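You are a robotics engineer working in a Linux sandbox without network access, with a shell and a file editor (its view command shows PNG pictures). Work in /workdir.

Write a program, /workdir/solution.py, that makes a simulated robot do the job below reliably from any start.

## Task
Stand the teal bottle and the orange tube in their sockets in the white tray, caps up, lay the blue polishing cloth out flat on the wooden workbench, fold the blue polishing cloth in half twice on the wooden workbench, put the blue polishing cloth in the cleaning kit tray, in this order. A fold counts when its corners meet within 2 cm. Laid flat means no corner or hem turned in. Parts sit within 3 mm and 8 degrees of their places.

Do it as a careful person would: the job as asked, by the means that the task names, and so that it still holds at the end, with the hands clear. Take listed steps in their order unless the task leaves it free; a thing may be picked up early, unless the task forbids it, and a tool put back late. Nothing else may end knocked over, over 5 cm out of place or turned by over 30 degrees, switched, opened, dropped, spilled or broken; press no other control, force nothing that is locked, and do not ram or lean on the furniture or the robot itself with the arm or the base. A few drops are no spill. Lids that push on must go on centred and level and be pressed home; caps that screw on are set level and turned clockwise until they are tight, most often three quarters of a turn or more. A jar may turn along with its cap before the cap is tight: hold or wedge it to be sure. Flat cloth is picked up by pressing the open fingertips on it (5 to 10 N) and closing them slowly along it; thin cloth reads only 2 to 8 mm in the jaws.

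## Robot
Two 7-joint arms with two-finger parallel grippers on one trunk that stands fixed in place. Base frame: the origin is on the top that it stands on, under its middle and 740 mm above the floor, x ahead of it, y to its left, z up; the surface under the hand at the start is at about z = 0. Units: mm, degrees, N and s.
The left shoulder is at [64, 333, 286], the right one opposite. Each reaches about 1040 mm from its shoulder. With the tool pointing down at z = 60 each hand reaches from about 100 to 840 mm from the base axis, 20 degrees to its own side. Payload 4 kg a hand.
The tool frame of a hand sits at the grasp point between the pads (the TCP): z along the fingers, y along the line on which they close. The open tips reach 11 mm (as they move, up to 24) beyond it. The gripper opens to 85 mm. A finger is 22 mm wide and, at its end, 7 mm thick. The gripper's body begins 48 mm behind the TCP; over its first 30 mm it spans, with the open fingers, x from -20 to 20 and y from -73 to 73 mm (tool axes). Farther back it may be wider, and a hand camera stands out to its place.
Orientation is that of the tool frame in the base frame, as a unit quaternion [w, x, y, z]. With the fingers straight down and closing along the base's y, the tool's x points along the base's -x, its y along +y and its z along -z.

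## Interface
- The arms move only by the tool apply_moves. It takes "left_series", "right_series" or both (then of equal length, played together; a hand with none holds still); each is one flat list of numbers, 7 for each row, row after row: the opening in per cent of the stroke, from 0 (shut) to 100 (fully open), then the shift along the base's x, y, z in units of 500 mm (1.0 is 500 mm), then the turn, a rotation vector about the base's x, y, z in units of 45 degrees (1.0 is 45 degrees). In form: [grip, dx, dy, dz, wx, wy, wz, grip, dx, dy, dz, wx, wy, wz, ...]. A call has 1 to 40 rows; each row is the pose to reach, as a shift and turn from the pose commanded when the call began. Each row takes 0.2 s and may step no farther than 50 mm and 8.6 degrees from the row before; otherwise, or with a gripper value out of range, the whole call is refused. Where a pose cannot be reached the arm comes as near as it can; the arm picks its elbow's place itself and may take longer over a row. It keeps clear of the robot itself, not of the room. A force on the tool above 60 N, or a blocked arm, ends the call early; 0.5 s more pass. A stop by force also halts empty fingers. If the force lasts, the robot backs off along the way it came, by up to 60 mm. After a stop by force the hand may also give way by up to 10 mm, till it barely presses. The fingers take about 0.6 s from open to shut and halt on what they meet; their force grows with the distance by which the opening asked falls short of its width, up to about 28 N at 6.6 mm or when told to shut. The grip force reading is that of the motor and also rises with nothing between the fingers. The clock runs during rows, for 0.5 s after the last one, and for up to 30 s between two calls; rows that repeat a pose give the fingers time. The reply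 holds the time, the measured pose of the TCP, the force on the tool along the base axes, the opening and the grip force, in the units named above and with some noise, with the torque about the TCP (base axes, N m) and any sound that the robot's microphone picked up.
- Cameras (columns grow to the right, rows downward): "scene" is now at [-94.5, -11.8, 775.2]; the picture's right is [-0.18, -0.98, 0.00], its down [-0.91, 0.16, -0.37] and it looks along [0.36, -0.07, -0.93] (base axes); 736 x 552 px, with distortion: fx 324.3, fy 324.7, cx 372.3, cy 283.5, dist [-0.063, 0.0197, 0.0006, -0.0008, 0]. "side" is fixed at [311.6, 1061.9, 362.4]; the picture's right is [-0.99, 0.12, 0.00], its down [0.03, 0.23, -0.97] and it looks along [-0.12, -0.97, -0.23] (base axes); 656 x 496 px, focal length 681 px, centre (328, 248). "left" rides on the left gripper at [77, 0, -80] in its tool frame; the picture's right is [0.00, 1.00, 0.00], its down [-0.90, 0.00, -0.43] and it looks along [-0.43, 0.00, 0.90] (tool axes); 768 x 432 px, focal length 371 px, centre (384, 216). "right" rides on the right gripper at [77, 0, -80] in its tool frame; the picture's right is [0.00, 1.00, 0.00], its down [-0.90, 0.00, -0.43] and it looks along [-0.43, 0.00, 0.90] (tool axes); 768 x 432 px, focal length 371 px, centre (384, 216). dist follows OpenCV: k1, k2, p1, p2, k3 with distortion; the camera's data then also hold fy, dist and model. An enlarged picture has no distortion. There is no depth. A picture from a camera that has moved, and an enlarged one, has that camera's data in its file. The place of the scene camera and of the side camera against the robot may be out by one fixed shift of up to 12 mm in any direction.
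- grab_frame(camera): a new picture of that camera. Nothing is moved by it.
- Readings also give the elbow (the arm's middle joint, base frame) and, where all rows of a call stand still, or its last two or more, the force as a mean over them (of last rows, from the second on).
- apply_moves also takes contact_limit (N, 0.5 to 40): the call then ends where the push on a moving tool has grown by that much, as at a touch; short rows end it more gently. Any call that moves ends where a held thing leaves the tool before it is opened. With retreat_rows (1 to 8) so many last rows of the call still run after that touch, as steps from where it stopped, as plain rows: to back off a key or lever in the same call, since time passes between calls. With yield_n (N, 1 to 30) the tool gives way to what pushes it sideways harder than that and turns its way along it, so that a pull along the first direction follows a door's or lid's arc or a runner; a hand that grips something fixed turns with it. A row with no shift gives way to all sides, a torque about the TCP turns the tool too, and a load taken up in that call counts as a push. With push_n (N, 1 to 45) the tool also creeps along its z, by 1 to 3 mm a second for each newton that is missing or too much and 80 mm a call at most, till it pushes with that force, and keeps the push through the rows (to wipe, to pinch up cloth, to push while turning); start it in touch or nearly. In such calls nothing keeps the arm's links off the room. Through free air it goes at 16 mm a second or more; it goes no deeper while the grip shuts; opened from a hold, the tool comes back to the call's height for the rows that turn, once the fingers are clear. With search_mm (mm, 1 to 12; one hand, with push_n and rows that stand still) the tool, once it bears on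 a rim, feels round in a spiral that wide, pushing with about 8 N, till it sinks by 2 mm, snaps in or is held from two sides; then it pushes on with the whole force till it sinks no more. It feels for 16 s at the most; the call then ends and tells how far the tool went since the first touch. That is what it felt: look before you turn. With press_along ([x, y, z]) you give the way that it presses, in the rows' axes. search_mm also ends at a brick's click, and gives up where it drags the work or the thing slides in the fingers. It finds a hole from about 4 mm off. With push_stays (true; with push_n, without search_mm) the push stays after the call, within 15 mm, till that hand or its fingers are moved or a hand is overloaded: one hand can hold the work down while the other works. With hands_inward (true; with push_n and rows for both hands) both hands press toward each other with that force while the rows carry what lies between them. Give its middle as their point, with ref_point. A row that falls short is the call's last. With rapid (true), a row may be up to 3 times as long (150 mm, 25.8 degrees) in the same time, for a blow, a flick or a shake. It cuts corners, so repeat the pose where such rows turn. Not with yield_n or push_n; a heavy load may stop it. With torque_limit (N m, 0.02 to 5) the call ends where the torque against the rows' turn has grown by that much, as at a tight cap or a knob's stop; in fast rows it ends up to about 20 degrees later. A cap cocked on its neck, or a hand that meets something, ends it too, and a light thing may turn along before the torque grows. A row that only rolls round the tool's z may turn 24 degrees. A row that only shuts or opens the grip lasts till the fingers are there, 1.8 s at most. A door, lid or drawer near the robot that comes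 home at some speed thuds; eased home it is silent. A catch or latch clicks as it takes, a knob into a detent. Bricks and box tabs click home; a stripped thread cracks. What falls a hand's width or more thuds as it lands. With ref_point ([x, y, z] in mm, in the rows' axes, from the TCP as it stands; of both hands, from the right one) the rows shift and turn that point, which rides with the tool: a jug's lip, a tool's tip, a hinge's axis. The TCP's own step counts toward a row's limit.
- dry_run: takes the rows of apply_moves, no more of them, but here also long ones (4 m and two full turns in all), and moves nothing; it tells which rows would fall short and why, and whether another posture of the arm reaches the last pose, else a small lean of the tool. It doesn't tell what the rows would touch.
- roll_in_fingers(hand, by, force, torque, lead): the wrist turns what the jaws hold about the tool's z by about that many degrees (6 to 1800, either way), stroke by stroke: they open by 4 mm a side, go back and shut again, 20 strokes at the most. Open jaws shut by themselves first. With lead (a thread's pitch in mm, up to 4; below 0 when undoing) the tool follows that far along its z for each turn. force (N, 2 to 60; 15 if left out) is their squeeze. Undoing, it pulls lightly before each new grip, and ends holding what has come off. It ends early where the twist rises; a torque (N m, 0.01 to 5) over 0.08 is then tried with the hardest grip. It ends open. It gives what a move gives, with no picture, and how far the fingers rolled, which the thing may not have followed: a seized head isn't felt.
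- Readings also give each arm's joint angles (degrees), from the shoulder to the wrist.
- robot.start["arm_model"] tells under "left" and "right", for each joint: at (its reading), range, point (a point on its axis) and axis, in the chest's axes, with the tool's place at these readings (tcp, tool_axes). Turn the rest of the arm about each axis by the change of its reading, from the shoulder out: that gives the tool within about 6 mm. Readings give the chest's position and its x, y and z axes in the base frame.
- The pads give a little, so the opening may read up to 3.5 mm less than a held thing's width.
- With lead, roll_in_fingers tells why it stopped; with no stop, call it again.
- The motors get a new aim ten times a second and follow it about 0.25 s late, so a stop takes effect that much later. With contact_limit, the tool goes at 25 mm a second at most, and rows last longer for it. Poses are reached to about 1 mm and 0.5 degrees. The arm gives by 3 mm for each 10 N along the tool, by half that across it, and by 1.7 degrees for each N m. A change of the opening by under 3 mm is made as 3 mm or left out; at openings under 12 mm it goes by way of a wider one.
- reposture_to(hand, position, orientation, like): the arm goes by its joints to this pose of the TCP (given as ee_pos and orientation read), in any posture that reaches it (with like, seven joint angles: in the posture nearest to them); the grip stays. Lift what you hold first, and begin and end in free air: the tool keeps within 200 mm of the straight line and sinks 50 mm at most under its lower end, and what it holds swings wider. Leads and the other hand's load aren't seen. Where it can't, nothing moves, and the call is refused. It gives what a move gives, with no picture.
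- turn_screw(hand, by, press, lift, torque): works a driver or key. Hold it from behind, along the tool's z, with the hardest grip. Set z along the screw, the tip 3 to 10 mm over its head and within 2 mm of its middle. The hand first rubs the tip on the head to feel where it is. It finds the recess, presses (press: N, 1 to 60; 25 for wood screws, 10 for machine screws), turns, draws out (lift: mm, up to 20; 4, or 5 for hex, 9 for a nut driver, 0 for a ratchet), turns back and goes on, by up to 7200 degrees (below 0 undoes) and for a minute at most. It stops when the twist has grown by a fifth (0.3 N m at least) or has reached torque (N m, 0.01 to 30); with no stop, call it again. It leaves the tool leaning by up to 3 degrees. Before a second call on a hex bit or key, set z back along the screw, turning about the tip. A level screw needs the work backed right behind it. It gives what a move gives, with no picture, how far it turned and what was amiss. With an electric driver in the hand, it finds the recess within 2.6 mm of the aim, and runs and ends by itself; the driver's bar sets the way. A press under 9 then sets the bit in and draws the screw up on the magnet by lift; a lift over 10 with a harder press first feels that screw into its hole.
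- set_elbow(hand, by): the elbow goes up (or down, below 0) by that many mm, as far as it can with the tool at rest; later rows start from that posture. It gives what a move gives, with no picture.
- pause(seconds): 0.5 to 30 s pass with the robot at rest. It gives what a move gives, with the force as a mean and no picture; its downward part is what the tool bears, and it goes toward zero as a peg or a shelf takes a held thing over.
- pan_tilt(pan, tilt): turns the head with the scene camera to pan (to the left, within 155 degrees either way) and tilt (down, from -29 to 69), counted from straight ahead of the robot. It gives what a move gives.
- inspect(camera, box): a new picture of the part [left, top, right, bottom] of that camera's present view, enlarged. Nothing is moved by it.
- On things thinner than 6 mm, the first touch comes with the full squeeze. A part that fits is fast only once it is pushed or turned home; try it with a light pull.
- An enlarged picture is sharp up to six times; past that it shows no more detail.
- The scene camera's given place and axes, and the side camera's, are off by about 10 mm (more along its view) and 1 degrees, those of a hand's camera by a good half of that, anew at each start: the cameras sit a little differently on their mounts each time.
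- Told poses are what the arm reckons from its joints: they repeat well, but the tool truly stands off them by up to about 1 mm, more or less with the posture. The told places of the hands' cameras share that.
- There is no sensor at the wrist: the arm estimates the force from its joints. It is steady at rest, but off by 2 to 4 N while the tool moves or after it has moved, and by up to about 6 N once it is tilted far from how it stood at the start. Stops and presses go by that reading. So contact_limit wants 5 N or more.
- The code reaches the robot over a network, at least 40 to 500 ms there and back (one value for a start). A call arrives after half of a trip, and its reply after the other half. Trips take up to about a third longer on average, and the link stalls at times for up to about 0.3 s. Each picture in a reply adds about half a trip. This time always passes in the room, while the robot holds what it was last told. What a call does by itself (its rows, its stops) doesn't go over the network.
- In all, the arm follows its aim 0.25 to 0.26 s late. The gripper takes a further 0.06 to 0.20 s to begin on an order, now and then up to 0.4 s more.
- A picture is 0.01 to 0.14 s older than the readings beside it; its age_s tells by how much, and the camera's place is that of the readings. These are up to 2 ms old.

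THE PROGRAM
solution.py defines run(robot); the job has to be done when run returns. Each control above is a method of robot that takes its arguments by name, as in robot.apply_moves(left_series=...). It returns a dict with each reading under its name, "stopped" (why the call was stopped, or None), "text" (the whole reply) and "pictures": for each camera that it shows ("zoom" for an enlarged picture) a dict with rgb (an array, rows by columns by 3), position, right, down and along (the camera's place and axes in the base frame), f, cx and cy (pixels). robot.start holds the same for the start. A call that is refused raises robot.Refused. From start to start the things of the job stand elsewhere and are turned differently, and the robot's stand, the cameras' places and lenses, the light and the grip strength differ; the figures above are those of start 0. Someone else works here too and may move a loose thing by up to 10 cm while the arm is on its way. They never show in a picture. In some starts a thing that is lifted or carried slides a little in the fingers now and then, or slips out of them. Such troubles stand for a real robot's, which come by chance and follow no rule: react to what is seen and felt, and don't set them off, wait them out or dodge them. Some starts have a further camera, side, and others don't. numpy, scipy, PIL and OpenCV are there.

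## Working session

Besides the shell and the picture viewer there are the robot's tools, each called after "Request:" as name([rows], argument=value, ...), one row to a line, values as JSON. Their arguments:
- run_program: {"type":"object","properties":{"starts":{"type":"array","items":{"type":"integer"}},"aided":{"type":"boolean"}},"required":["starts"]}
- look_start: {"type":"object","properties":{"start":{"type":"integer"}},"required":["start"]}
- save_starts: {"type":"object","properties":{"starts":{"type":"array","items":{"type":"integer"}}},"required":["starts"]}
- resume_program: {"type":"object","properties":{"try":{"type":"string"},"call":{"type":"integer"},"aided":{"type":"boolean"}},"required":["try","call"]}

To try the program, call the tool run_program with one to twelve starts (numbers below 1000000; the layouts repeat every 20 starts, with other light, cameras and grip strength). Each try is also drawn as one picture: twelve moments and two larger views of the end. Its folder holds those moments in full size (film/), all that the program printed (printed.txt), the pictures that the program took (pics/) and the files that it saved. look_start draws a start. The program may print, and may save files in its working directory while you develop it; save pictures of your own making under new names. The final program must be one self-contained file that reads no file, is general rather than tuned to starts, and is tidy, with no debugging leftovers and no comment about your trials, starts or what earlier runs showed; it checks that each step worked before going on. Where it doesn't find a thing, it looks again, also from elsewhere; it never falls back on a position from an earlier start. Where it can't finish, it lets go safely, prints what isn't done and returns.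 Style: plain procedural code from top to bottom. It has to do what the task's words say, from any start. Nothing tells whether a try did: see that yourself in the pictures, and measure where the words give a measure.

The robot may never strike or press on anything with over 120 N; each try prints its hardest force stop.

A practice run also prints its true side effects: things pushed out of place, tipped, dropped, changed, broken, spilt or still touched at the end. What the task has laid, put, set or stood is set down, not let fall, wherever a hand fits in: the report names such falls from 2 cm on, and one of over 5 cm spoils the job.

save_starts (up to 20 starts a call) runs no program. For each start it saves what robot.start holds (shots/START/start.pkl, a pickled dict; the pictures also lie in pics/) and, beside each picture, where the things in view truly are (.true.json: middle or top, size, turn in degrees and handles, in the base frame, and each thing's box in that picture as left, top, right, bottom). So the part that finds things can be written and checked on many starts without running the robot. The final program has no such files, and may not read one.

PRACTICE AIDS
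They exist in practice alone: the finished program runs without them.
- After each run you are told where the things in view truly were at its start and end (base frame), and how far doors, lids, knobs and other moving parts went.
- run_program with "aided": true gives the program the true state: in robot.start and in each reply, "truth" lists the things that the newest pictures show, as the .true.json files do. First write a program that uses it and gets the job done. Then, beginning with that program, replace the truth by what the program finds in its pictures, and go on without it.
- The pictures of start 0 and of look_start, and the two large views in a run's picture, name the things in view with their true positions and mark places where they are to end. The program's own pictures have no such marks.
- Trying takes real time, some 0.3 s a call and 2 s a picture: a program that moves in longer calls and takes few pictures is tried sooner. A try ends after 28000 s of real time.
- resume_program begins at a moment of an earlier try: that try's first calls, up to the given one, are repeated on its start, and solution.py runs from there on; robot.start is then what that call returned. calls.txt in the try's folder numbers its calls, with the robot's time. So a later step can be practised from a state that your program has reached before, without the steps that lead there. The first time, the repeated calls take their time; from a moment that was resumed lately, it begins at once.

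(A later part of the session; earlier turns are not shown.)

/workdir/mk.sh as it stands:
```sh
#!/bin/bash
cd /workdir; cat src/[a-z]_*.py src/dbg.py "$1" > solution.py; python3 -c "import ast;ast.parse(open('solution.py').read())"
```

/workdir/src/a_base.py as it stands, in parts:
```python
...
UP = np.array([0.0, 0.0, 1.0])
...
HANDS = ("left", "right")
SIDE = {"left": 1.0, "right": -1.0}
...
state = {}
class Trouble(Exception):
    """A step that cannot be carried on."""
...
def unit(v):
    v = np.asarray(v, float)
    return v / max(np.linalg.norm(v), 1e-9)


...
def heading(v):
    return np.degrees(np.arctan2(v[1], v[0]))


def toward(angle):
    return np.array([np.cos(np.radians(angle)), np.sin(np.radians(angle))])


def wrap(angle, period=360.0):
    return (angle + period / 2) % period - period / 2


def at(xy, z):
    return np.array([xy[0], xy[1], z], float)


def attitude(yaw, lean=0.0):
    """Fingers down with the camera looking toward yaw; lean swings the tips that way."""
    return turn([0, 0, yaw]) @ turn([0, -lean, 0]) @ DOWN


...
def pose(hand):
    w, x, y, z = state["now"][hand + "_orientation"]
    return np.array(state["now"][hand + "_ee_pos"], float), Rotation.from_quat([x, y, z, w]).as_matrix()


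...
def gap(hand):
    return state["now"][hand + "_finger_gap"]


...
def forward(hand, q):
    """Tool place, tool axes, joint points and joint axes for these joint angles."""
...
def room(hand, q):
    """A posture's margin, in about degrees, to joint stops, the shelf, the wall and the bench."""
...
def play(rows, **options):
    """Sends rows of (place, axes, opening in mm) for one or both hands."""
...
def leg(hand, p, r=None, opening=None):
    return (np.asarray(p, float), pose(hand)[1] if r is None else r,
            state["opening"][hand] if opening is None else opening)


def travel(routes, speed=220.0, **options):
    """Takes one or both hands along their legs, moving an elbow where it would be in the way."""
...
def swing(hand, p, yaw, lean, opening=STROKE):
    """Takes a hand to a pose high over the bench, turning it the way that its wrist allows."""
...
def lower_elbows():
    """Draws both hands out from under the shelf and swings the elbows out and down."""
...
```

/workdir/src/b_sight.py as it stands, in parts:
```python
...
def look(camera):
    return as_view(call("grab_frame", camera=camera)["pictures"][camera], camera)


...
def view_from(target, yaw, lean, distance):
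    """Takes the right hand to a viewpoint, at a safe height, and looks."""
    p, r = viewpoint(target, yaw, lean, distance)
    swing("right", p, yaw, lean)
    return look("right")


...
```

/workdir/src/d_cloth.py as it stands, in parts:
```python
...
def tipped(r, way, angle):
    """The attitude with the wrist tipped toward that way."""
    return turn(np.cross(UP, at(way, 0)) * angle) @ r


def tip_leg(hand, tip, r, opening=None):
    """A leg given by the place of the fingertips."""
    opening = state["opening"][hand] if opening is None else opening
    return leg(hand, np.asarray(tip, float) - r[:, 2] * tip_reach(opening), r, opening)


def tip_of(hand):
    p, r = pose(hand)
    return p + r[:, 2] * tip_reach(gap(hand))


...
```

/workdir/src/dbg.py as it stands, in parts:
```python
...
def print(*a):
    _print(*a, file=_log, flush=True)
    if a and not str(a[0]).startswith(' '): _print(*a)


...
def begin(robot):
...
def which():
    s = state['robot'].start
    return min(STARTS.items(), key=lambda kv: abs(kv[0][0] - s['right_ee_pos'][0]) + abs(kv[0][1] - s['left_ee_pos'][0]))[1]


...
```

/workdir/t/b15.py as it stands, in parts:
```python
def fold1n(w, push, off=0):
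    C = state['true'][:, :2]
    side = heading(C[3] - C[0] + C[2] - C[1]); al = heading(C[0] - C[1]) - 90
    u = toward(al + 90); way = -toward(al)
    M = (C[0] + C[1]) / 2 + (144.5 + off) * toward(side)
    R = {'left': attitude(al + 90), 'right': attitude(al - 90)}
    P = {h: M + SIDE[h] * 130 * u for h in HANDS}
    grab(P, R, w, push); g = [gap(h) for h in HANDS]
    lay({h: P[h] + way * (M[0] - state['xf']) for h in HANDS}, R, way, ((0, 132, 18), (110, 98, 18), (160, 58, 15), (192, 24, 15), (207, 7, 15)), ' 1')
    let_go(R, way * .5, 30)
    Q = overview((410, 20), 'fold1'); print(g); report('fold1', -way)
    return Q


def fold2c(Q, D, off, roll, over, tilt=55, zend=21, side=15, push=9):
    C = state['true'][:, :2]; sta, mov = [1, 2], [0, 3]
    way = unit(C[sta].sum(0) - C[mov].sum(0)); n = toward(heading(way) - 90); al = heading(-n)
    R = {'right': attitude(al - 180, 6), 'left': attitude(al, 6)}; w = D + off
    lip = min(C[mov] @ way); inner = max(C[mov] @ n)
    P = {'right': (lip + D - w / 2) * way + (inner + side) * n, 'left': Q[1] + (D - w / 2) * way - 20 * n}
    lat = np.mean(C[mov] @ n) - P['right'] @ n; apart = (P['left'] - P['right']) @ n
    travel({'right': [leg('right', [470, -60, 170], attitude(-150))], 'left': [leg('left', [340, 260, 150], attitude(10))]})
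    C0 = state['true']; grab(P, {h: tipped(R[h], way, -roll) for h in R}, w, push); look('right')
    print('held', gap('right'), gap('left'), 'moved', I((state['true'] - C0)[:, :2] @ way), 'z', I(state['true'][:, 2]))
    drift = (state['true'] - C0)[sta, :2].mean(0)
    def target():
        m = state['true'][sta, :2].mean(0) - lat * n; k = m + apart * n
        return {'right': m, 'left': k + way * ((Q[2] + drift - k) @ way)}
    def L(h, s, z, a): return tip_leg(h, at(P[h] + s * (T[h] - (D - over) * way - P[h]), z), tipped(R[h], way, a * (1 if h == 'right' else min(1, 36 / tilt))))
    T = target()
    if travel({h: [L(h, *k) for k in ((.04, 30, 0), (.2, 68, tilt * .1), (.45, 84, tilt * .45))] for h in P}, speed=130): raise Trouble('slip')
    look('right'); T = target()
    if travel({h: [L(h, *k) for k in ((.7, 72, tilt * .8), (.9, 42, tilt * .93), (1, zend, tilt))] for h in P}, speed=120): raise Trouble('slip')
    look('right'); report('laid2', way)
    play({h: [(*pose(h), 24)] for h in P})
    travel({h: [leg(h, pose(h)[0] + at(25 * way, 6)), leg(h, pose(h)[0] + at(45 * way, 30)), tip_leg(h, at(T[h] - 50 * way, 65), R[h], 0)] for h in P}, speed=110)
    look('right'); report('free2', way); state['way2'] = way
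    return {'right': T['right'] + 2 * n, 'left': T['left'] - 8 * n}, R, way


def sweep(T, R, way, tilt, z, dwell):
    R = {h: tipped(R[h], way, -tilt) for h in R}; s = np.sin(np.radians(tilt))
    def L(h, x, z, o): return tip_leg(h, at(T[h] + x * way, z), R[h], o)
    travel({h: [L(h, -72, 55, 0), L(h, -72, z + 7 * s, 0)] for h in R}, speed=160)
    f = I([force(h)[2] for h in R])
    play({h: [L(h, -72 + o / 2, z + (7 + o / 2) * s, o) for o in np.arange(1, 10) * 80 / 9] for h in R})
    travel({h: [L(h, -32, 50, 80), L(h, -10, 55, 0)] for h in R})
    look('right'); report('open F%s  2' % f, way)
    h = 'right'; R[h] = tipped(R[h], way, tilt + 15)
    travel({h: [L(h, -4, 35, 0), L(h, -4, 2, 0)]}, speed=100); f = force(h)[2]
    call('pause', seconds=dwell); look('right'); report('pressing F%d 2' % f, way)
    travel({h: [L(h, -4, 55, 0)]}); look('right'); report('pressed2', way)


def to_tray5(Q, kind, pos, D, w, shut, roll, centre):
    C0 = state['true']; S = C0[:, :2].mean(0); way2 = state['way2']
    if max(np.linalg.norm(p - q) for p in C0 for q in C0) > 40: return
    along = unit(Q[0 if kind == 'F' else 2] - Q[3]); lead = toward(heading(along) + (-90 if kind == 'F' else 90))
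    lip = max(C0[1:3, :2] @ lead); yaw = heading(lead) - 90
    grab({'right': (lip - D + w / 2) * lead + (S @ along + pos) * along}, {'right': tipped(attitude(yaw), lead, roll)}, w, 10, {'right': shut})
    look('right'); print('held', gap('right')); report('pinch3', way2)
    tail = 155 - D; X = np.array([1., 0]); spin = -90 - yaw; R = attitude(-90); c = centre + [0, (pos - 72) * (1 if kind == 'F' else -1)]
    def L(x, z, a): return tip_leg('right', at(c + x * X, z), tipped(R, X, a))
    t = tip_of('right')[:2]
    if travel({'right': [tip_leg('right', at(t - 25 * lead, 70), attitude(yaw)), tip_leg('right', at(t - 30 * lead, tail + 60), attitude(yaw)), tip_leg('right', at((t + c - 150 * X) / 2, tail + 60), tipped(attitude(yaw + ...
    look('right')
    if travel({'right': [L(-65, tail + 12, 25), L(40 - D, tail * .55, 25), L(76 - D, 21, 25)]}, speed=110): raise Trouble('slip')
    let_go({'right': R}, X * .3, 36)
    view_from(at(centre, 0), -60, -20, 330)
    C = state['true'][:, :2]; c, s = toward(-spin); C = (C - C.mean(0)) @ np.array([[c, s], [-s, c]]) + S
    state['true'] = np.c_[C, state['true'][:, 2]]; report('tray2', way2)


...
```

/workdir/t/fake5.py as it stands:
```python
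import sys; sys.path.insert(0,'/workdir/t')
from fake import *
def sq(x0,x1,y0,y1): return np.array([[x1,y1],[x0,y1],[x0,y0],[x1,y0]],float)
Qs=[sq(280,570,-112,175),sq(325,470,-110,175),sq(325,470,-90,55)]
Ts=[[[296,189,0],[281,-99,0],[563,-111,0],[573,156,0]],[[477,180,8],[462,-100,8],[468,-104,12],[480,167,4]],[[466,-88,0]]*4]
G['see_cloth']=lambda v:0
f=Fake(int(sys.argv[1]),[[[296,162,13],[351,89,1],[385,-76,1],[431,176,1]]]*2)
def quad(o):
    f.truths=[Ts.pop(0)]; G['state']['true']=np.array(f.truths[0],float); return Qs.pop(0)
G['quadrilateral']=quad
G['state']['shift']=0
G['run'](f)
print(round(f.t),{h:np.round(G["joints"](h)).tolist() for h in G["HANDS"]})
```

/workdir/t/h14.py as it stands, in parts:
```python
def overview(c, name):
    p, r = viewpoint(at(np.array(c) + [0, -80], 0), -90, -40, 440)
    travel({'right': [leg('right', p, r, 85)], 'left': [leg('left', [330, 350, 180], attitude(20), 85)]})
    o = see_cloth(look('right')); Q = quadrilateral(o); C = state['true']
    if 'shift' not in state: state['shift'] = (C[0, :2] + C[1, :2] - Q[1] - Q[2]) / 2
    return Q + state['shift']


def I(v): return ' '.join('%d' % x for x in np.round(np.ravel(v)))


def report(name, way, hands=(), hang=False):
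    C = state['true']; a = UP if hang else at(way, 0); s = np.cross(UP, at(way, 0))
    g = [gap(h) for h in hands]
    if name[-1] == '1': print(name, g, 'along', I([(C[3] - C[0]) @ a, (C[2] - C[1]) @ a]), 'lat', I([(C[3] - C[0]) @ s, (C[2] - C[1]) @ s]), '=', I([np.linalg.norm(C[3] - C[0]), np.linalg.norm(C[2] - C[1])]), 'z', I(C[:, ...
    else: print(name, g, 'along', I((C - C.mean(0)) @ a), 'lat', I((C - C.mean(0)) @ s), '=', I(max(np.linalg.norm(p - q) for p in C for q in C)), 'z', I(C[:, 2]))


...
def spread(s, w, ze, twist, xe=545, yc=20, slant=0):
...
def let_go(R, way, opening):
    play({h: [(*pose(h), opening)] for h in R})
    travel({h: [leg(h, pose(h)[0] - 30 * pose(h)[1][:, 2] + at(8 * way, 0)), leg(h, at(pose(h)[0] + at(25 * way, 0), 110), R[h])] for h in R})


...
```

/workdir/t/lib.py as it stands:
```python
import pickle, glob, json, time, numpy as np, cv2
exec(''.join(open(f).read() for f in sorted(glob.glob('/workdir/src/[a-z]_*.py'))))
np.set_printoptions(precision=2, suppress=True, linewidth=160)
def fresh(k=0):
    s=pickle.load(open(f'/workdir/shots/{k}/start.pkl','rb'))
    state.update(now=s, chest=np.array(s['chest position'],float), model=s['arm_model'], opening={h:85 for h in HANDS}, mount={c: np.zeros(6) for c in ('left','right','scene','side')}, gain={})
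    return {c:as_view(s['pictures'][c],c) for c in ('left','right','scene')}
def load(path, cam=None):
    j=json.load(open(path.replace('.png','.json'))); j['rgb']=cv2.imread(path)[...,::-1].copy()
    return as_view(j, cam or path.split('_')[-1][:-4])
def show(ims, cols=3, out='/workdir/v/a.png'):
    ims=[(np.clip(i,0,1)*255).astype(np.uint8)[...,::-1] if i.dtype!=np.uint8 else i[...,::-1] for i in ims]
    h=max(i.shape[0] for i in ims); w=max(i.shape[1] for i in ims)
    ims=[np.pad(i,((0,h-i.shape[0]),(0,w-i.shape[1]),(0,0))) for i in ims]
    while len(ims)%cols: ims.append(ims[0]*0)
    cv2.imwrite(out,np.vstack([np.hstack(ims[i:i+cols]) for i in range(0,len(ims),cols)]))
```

View /workdir/v/a.png

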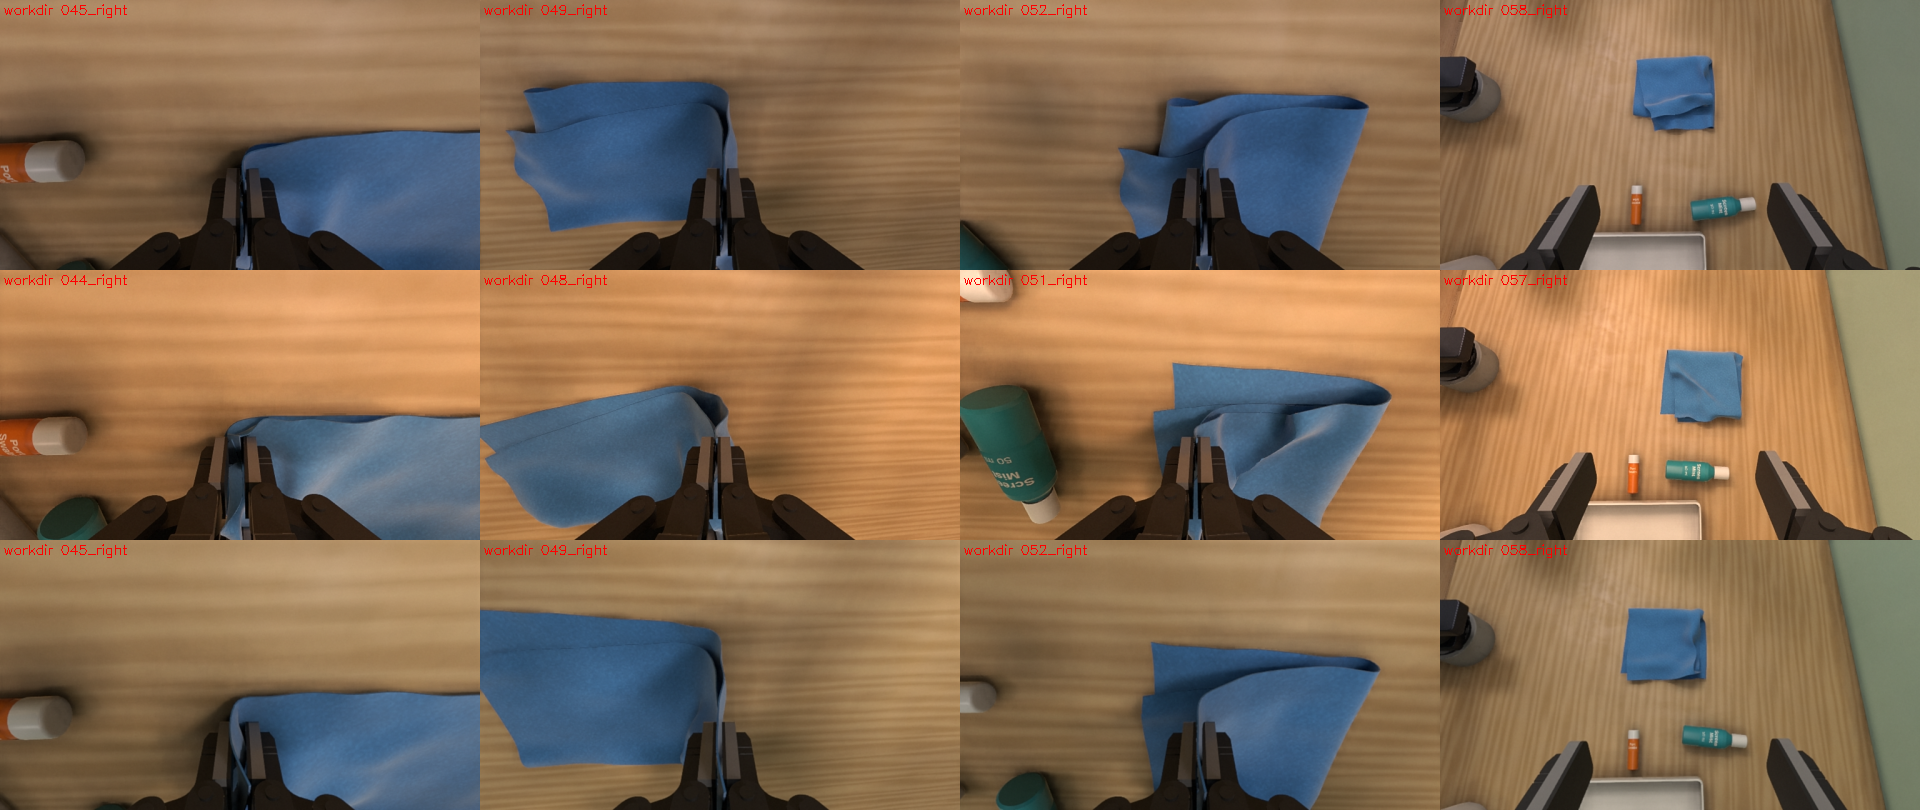

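```bash
cd /workdir; python3 - <<'E'
b=open('t/b15.py').read()
f1=b[b.index('def fold1n'):b.index('def fold2c')]
sw=b[b.index('def sweep'):b.index('def to_tray5')]
open('t/b17.py','w').write('\n\n'+f1+sw+'''def nip2(spots, push, roll):
    """spots: hand -> (lip, inward, D, w, axes)"""
    def row(h, o):
        c, d, D, w, r = spots[h]
        rr = tipped(r, -d, np.degrees(np.arctan2(roll, max(o, 14) + 7)))
        return at(c + D * d, 0) + unit(np.cross(rr[:, 2], np.cross(at(-d, 0), rr[:, 2]))) * o / 2, rr
    W = {h: spots[h][3] for h in spots}; first = {h: row(h, W[h]) for h in spots}
    travel({h: [tip_leg(h, first[h][0] + z * UP, first[h][1], W[h]) for z in (60, 9 + roll / 2)] for h in spots})
    base = {h: pose(h)[0] + first[h][1][:, 2] * 14 - first[h][0] for h in spots}
    F = [1, 1, 1, 1, .8, .6, .4, .24, 0, 0, 0]; G = [1, 1, 1, .8, .6, .4, .24, .1, .1, .1, .1]
    play({h: [(base[h] + row(h, g * W[h])[0] - row(h, g * W[h])[1][:, 2] * 14, row(h, g * W[h])[1], f * W[h]) for f, g in zip(F, G)] for h in spots}, push_n=push)


def fold2a(Q, D, side, over, tilt=55, zend=21, push=9):
    C = state['true'][:, :2]; sta, mov = [1, 2], [0, 3]
    way = unit(C[sta].sum(0) - C[mov].sum(0)); n = toward(heading(way) - 90); n *= np.sign(n[0]); al = heading(n)
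    R = {'right': attitude(al - 180, 6), 'left': attitude(al, 6)}
    lip = min(C[mov] @ way); inner = min(C[mov] @ n)
    E = {'right': lip * way + (inner - side) * n, 'left': Q[1] + 20 * n}; Ds = {'right': D, 'left': 41}
    P = {h: E[h] + (Ds[h] - 2) * way for h in E}
    lat = np.mean(C[mov] @ n) - P['right'] @ n; apart = (P['left'] - P['right']) @ n
    travel({'right': [leg('right', [470, -60, 170], attitude(-150))], 'left': [leg('left', [340, 260, 150], attitude(10))]})
    C0 = state['true']; nip2({h: (E[h], way, Ds[h], Ds[h] + 8, R[h]) for h in E}, push, 1.2); look('right')
    print('held', gap('right'), gap('left'), 'apart %d' % apart, 'moved', I((state['true'] - C0)[:, :2] @ way), 'z', I(state['true'][:, 2]))
    drift = (state['true'] - C0)[sta, :2].mean(0)
    m = state['true'][sta, :2].mean(0) - lat * n; k = m + apart * n
    T = {'right': m, 'left': k + way * ((Q[2] + drift - k) @ way)}
    back = {'right': D - over, 'left': 41 - over + 6}
    def L(h, s, z, a): return tip_leg(h, at(P[h] + s * (T[h] - back[h] * way - P[h]), z), tipped(R[h], way, a * (1 if h == 'right' else min(1, 36 / tilt))))
    if travel({h: [L(h, *k) for k in ((.04, 30, 0), (.2, 68, tilt * .1), (.45, 84, tilt * .45), (.7, 72, tilt * .8), (.9, 42, tilt * .93), (1, zend, tilt))] for h in P}, speed=125): raise Trouble('slip')
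    look('right'); report('laid2', way)
    play({h: [(*pose(h), 24)] for h in P})
    travel({h: [leg(h, pose(h)[0] + at(25 * way, 6)), leg(h, pose(h)[0] + at(45 * way, 30)), tip_leg(h, at(T[h] - 50 * way, 65), R[h], 0)] for h in P}, speed=110)
    look('right'); report('free2', way); state['way2'] = way
    sweep({'right': T['right'] + (side - 13) * n, 'left': T['left'] + 4 * n}, R, way, 4, 3.5, .5)
    travel({'left': [leg('left', [330, 250, 150], attitude(20), 85)], 'right': [leg('right', [450, -100, 170], attitude(-140), 85)]})
    return overview((410, -10), 'fold2')


def fold2b(Q, D, short, zend=16, side=18, zturn=88, push=9):
    C = state['true'][:, :2]; mov, sta = [1, 2], [0, 3]
    way = unit(C[sta].sum(0) - C[mov].sum(0)); n = toward(heading(way) - 90); al = heading(n)
    R = {'right': attitude(al - 180, 6), 'left': attitude(al, 6)}
    lip = Q[3] @ way; inner = min(C[mov] @ n)
    E = {'right': lip * way + (inner - side) * n, 'left': Q[2] + 20 * n}; Ds = {'right': D, 'left': 41}
    lat = np.mean(C[mov] @ n) - E['right'] @ n; apart = (E['left'] - E['right']) @ n
    travel({'right': [leg('right', [470, -110, 170], attitude(-150))], 'left': [leg('left', [330, 60, 150], attitude(10))]})
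    C0 = state['true']; nip2({h: (E[h], way, Ds[h], Ds[h] + 8, R[h]) for h in E}, push, 1.2); look('right')
    print('held', gap('right'), gap('left'), 'apart %d' % apart, 'moved', I((state['true'] - C0)[:, :2] @ way), 'z', I(state['true'][:, 2]))
    skew = (tip_of('left') - tip_of('right'))[:2] @ way
    way = np.array([0, 1.]); n = np.array([1., 0]); R = {'right': attitude(-180, 6), 'left': attitude(0, 6)}
    S = np.array([450., -120])
    def L(h, o, z, a, up=0): return tip_leg(h, at(o + (h == "left") * (apart * n + skew * way * (1 - up)), z - (h == 'left') * skew * up), tipped(R[h], np.array([0, SIDE[h]]), a))
    t = tip_of('right')[:2]
    if travel({h: [L(h, t + 25 * way, 90, 0, .5), L(h, (t + S) / 2 + 40 * way, 200, 20, 1), L(h, S, 275, 36, 1)] for h in HANDS}, speed=150): raise Trouble('slip')
    look('scene'); C = state['true']; print('hang', I(C[sta[1]] - C[sta[0]]), 'z', I(C[:, 2]))
    if travel({h: [L(h, S + s * way, z, a, 1) for s, z, a in ((95, 232, 28), (190, 135, 14), (222, zturn, 6))] for h in HANDS}, speed=130): raise Trouble('slip')
    look('right'); C = state['true']; T = C[sta, :2].mean(0); print('half', I(C[sta[1]] - C[sta[0]]), 'at', I(T), 'z', I(C[:, 2]))
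    E = T + short * way - lat * n; t = tip_of('right')[:2]
    if travel({h: [L(h, t + s * (E - t), z, a) for s, z, a in ((.3, 92, 0), (.65, 72, 0), (.9, zend + 14, 0), (1, zend, 0))] for h in HANDS}, speed=110): raise Trouble('slip')
    look('right'); print('shift', I(state['true'][sta, :2].mean(0) - T)); report('laid2', -way)
    play({h: [(*pose(h), 40)] for h in HANDS})
    travel({h: [leg(h, at(pose(h)[0], 120), R[h])] for h in HANDS})
    travel({'left': [leg('left', [330, 250, 150], attitude(20), 85)], 'right': [leg('right', [450, -100, 170], attitude(-140), 85)]})
    Q = overview((410, -10), 'fold2'); report('fold2', -way); state['way2'] = -way
    return Q


def to_tray7(Q, D, zend, centre):
    C0 = state['true']; S = C0[:, :2].mean(0); way2 = state['way2']; h = 'right'
    if max(np.linalg.norm(p - q) for p in C0 for q in C0) > 45: return
    i = int(np.argmin(np.linalg.norm(Q - S, axis=1)))
    lead = unit(Q[i] - Q.mean(0)); c = S + lead * (max(C0[:, :2] @ lead) - S @ lead); way = unit([1, -1])
    spin = wrap(heading(way) - heading(lead)); yaw = heading(lead) - 90
    swing(h, at(c, 150), yaw, 0, D + 10)
    nip2({h: (c, -lead, D, D + 10, attitude(yaw))}, 10, 2.5)
    look('right'); print('held', gap(h)); report('pinch3', way2)
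    R = attitude(yaw + spin); x0 = -100
    def L(x, z, a): return tip_leg(h, at(centre + x * way, z), tipped(R, way, a))
    t = tip_of(h)[:2]
    if travel({h: [tip_leg(h, at(t - 25 * lead, 70), attitude(yaw)), tip_leg(h, at(t - 30 * lead, 200), attitude(yaw)), tip_leg(h, at((t + centre + x0 * way) / 2, 200), tipped(attitude(yaw + spin / 2), way, 14)), L(x0, 200, 27), L(x0, 183, 28)]}, speed=150): raise Trouble('slip')
    if travel({h: [L(-65, 135, 25), L(70 - D, 80, 25), L(106 - D, zend, 20)]}, speed=110): raise Trouble('slip')
    let_go({h: R}, way * .3, 36)
    view_from(at(centre, 0), -60, -20, 330)
    C = state['true'][:, :2]; c, s = toward(-spin); C = (C - C.mean(0)) @ np.array([[c, s], [-s, c]]) + S
    state['true'] = np.c_[C, state['true'][:, 2]]; report('tray2', way2)


ORDER = [0, 1, 2, 4, 5, 6, 7, 8, 9, 10, 11, 12]
WALL = 660


def run(robot):
    begin(robot)
    i = ORDER.index(which())
    v = ((0, 30)[i // 6], (('a', 45, 15, 13), ('a', 47, 36, 13), ('b', 47, 36))[i % 3], ((54, 16), (60, 24))[i // 3 % 2])
    print('V', v)
    try:
        lower_elbows(); state['xf'] = 352
        spread(7, 54, 24, 25, slant=v[0])
        Q = fold1n(68, 9)
        Q = (fold2a if v[1][0] == 'a' else fold2b)(Q, *v[1][1:])
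        to_tray7(Q, *v[2], np.array([340., -353]))
    except Trouble as e:
        print('TROUBLE', e)
''')
E
cat t/h14.py t/b17.py > t/s17.py; ./mk.sh t/s17.py; cd /tmp; for k in 0 1 2 7 8 9; do python3 /workdir/t/fake5.py $k 2>&1 | grep -E '^V|TROUB|Error|line|^[0-9]|SHORT|clash|near|apart' | cut -c1-200; done; cat /workdir/t/fake.py | head -80
```

```text
V (0, ('a', 45, 15, 13), (54, 16))
held 2.3 2.3 apart -116 moved 0 0 0 0 z 8 8 12 4
128 {'left': [-56.0, 66.0, -115.0, 126.0, 56.0, 94.0, 84.0], 'right': [-57.0, 82.0, -127.0, 109.0, 49.0, 110.0, 52.0]}
V (0, ('a', 47, 36, 13), (54, 16))
held 2.3 2.3 apart -95 moved 0 0 0 0 z 8 8 12 4
129 {'left': [-56.0, 66.0, -115.0, 126.0, 56.0, 94.0, 84.0], 'right': [-58.0, 82.0, -127.0, 109.0, 49.0, 110.0, 52.0]}
V (0, ('b', 47, 36), (54, 16))
held 2.3 2.3 apart -98 moved 0 0 0 0 z 8 8 12 4
TROUBLE an arm has no way to its next pose
77 {'left': [-2.0, 63.0, -112.0, 105.0, 75.0, 74.0, 66.0], 'right': [-37.0, 59.0, -98.0, 95.0, 36.0, 69.0, -56.0]}
V (30, ('a', 45, 15, 13), (54, 16))
held 2.3 2.3 apart -116 moved 0 0 0 0 z 8 8 12 4
132 {'left': [-56.0, 66.0, -114.0, 126.0, 56.0, 94.0, 84.0], 'right': [-57.0, 82.0, -127.0, 109.0, 49.0, 110.0, 52.0]}
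V (30, ('a', 47, 36, 13), (54, 16))
held 2.3 2.3 apart -95 moved 0 0 0 0 z 8 8 12 4
132 {'left': [-56.0, 66.0, -115.0, 126.0, 56.0, 94.0, 84.0], 'right': [-58.0, 82.0, -127.0, 109.0, 49.0, 110.0, 52.0]}
V (30, ('b', 47, 36), (54, 16))
held 2.3 2.3 apart -98 moved 0 0 0 0 z 8 8 12 4
TROUBLE an arm has no way to its next pose
80 {'left': [-2.0, 63.0, -111.0, 105.0, 75.0, 74.0, 66.0], 'right': [-37.0, 59.0, -98.0, 95.0, 36.0, 69.0, -56.0]}
"""kinematics-only stand-in robot: checks postures of solution.py offline"""
import sys,pickle,numpy as np
from scipy.spatial.transform import Rotation
G={}; exec(open('/workdir/solution.py').read(),G)
class Fake:
    class Refused(Exception): pass
    def __init__(s,k,truths):
        s.start=pickle.load(open(f'/workdir/shots/{k}/start.pkl','rb')); s.now=dict(s.start); s.truths=truths; s.t=0
    def setq(s,h,q):
        p,r,P,A=G['forward'](h,q); x,y,z,w=Rotation.from_matrix(r).as_quat()
        s.now.update({h+'_joint angles':q,h+'_ee_pos':p,h+'_orientation':[w,x,y,z],h+'_elbow':P[3]})
    def rep(s,dt): s.t+=dt; s.now['time']=s.t; s.now['stopped']=None; s.now['text']=''; return dict(s.now)
    def apply_moves(s,**kw):
        for h in G['HANDS']:
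            if h+'_series' in kw:
                rows=np.array(kw[h+'_series']).reshape(-1,7); p,r=G['pose'](h); q=G['joints'](h)
                last=np.zeros(7)
                for x in rows:
                    assert np.linalg.norm(x[1:4]-last[1:4])*500<=50 and np.linalg.norm(G['turn_between'](G['turn'](last[4:]*45),G['turn'](x[4:]*45)))<=8.6,'step'
                    last=x; q=G['follow'](h,q,(p+x[1:4]*500,G['turn'](x[4:]*45)@r))
                s.setq(h,q); s.now[h+'_finger_gap']=max(2.3,rows[-1,0]*.85)
        return s.rep(len(rows)*.2+.8)
    def set_elbow(s,hand,by): s.setq(hand,G['swung'](hand,G['joints'](hand),by)); return s.rep(2)
    def reposture_to(s,hand,like,**k): s.setq(hand,np.array(like)); return s.rep(4)
    def pause(s,seconds): return s.rep(seconds)
    def grab_frame(s,camera):
        c=s.truths[0] if camera!='scene' or len(s.truths)==1 else s.truths.pop(0)
        return {'pictures':{camera:s.start['pictures'][camera]},'truth':[{'name':'blue polishing cloth','own_corners':c,'lies_open':0,'top_z':0}]}
if __name__=='__main__':
    G['run'](Fake(int(sys.argv[1]) if len(sys.argv)>1 else 0,[[[296,162,13],[351,89,1],[385,-76,1],[431,176,1]],[[260,170,0],[260,-130,0],[560,-130,0],[560,170,0]],[[490,170,0],[490,-130,0],[490,-130,0],[490,170,0]]]))
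```

```bash
cd /tmp; python3 /workdir/t/fake5.py 2 >/dev/null; tail -8 log.txt | cut -c1-200; cat > /tmp/q.py <<'E'
exec(open('/workdir/t/lib.py').read())
fresh(0); WALL=660
q={'left':np.array([-2.0, 63.0, -112.0, 105.0, 75.0, 74.0, 66.0]),'right':np.array([-37.0, 59.0, -98.0, 95.0, 36.0, 69.0, -56.0])}
for h in q:
    p,r,P,A=forward(h,q[h]); print(h,p,P[3],P[5],room(h,q[h]))
E
python3 /tmp/q.py
```

```text
fold1 [] along 4 6 lat -13 -4 = 14 8 z 8 8 12 4
  t69 r p[ 470 -110  170] g85.0 F[0 0 0] el532 l p[330  60 150] g85.0 F[0 0 0] el466 
  t71 r p[447 -90  29] g55.0 F[0 0 0] el475 l p[344 -95  30] g49.0 F[0 0 0] el385 
  t74 r p[448 -66  29] g2.3 F[0 0 0] el469 l p[345 -73  30] g2.3 F[0 0 0] el389 
  TRUTH [[477, 180, 8], [462, -100, 8], [468, -104, 12], [480, 167, 4]] open 0 top 0
held 2.3 2.3 apart -98 moved 0 0 0 0 z 8 8 12 4
  t77 l p[349 -91 289] g2.3 F[0 0 0] el481 r p[ 452 -116  276] g2.3 F[0 0 0] el510 
TROUBLE an arm has no way to its next pose
left [344.4  -90.85 291.38] [431.61 357.04 482.15] [314.34  73.68 551.79] 0.8027143384985607
right [ 450.39 -111.43  278.47] [ 337.9  -555.15  508.  ] [ 484.56 -278.48  536.76] 4.560110089792346
```

```bash
cd /workdir; sed -i 's/L(h, S, 275, 36, 1)/L(h, S, 262, 38, 1)/; s/((95, 232, 28), (190, 135, 14)/((95, 224, 30), (190, 132, 14)/' t/b17.py; cat t/h14.py t/b17.py > t/s17.py; ./mk.sh t/s17.py; cd /tmp; for k in 2 9; do python3 /workdir/t/fake5.py $k 2>&1 | grep -E '^V|TROUB|Error|line|^[0-9]|SHORT|clash|near|apart' | cut -c1-200; done; tail -22 log.txt | cut -c1-200
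```

```text
V (0, ('b', 47, 36), (54, 16))
held 2.3 2.3 apart -98 moved 0 0 0 0 z 8 8 12 4
113 {'left': [-55.0, 68.0, -116.0, 126.0, 57.0, 96.0, 82.0], 'right': [-55.0, 84.0, -130.0, 109.0, 50.0, 113.0, 48.0]}
V (30, ('b', 47, 36), (54, 16))
held 2.3 2.3 apart -98 moved 0 0 0 0 z 8 8 12 4
116 {'left': [-55.0, 67.0, -116.0, 126.0, 57.0, 96.0, 82.0], 'right': [-55.0, 84.0, -130.0, 109.0, 50.0, 113.0, 48.0]}
shift 0 0
laid2 [] along -144 136 140 -131 lat 5 -10 -4 8 = 284 z 8 8 12 4
  t87 l p[357 197  40] g40.0 F[0 0 0] el394 r p[460 209  40] g40.0 F[0 0 0] el384 
  t88 l p[357 197 120] g40.0 F[0 0 0] el455 r p[460 209 120] g40.0 F[0 0 0] el419 
  t91 l p[330 250 150] g85.0 F[0 0 0] el476 r p[ 450 -100  170] g85.0 F[0 0 0] el546 
  t93 r p[ 410 -207  315] g85.0 F[0 0 0] el413 l p[330 350 180] g85.0 F[0 0 0] el452 
  TRUTH [[477, 180, 8], [462, -100, 8], [468, -104, 12], [480, 167, 4]] open 0 top 0
fold2 [] along 0 0 0 0 lat 0 0 0 0 = 0 z 0 0 0 0
  t96 r p[466 -88 150] g64.0 F[0 0 0] el532 
  t97 r p[451 -73  27] g64.0 F[0 0 0] el468 
  t100 r p[431 -53  28] g2.3 F[0 0 0] el457 
  TRUTH [[466, -88, 0], [466, -88, 0], [466, -88, 0], [466, -88, 0]] open 0 top 0
held 2.3
pinch3 [] along 0 0 0 0 lat 0 0 0 0 = 0 z 0 0 0 0
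  elbow right -50 20 20
  t107 r p[ 277 -290  204] g2.3 F[0 0 0] el402 
  t110 r p[ 383 -396   38] g2.3 F[0 0 0] el277 
  t111 r p[ 383 -396   38] g36.0 F[0 0 0] el277 
  t113 r p[ 388 -401  110] g36.0 F[0 0 0] el386 
  t116 r p[ 347 -364  227] g85.0 F[0 0 0] el331 
  TRUTH [[466, -88, 0], [466, -88, 0], [466, -88, 0], [466, -88, 0]] open 0 top 0
tray2 [] along 0 0 0 0 lat 0 0 0 0 = 0 z 0 0 0 0
```

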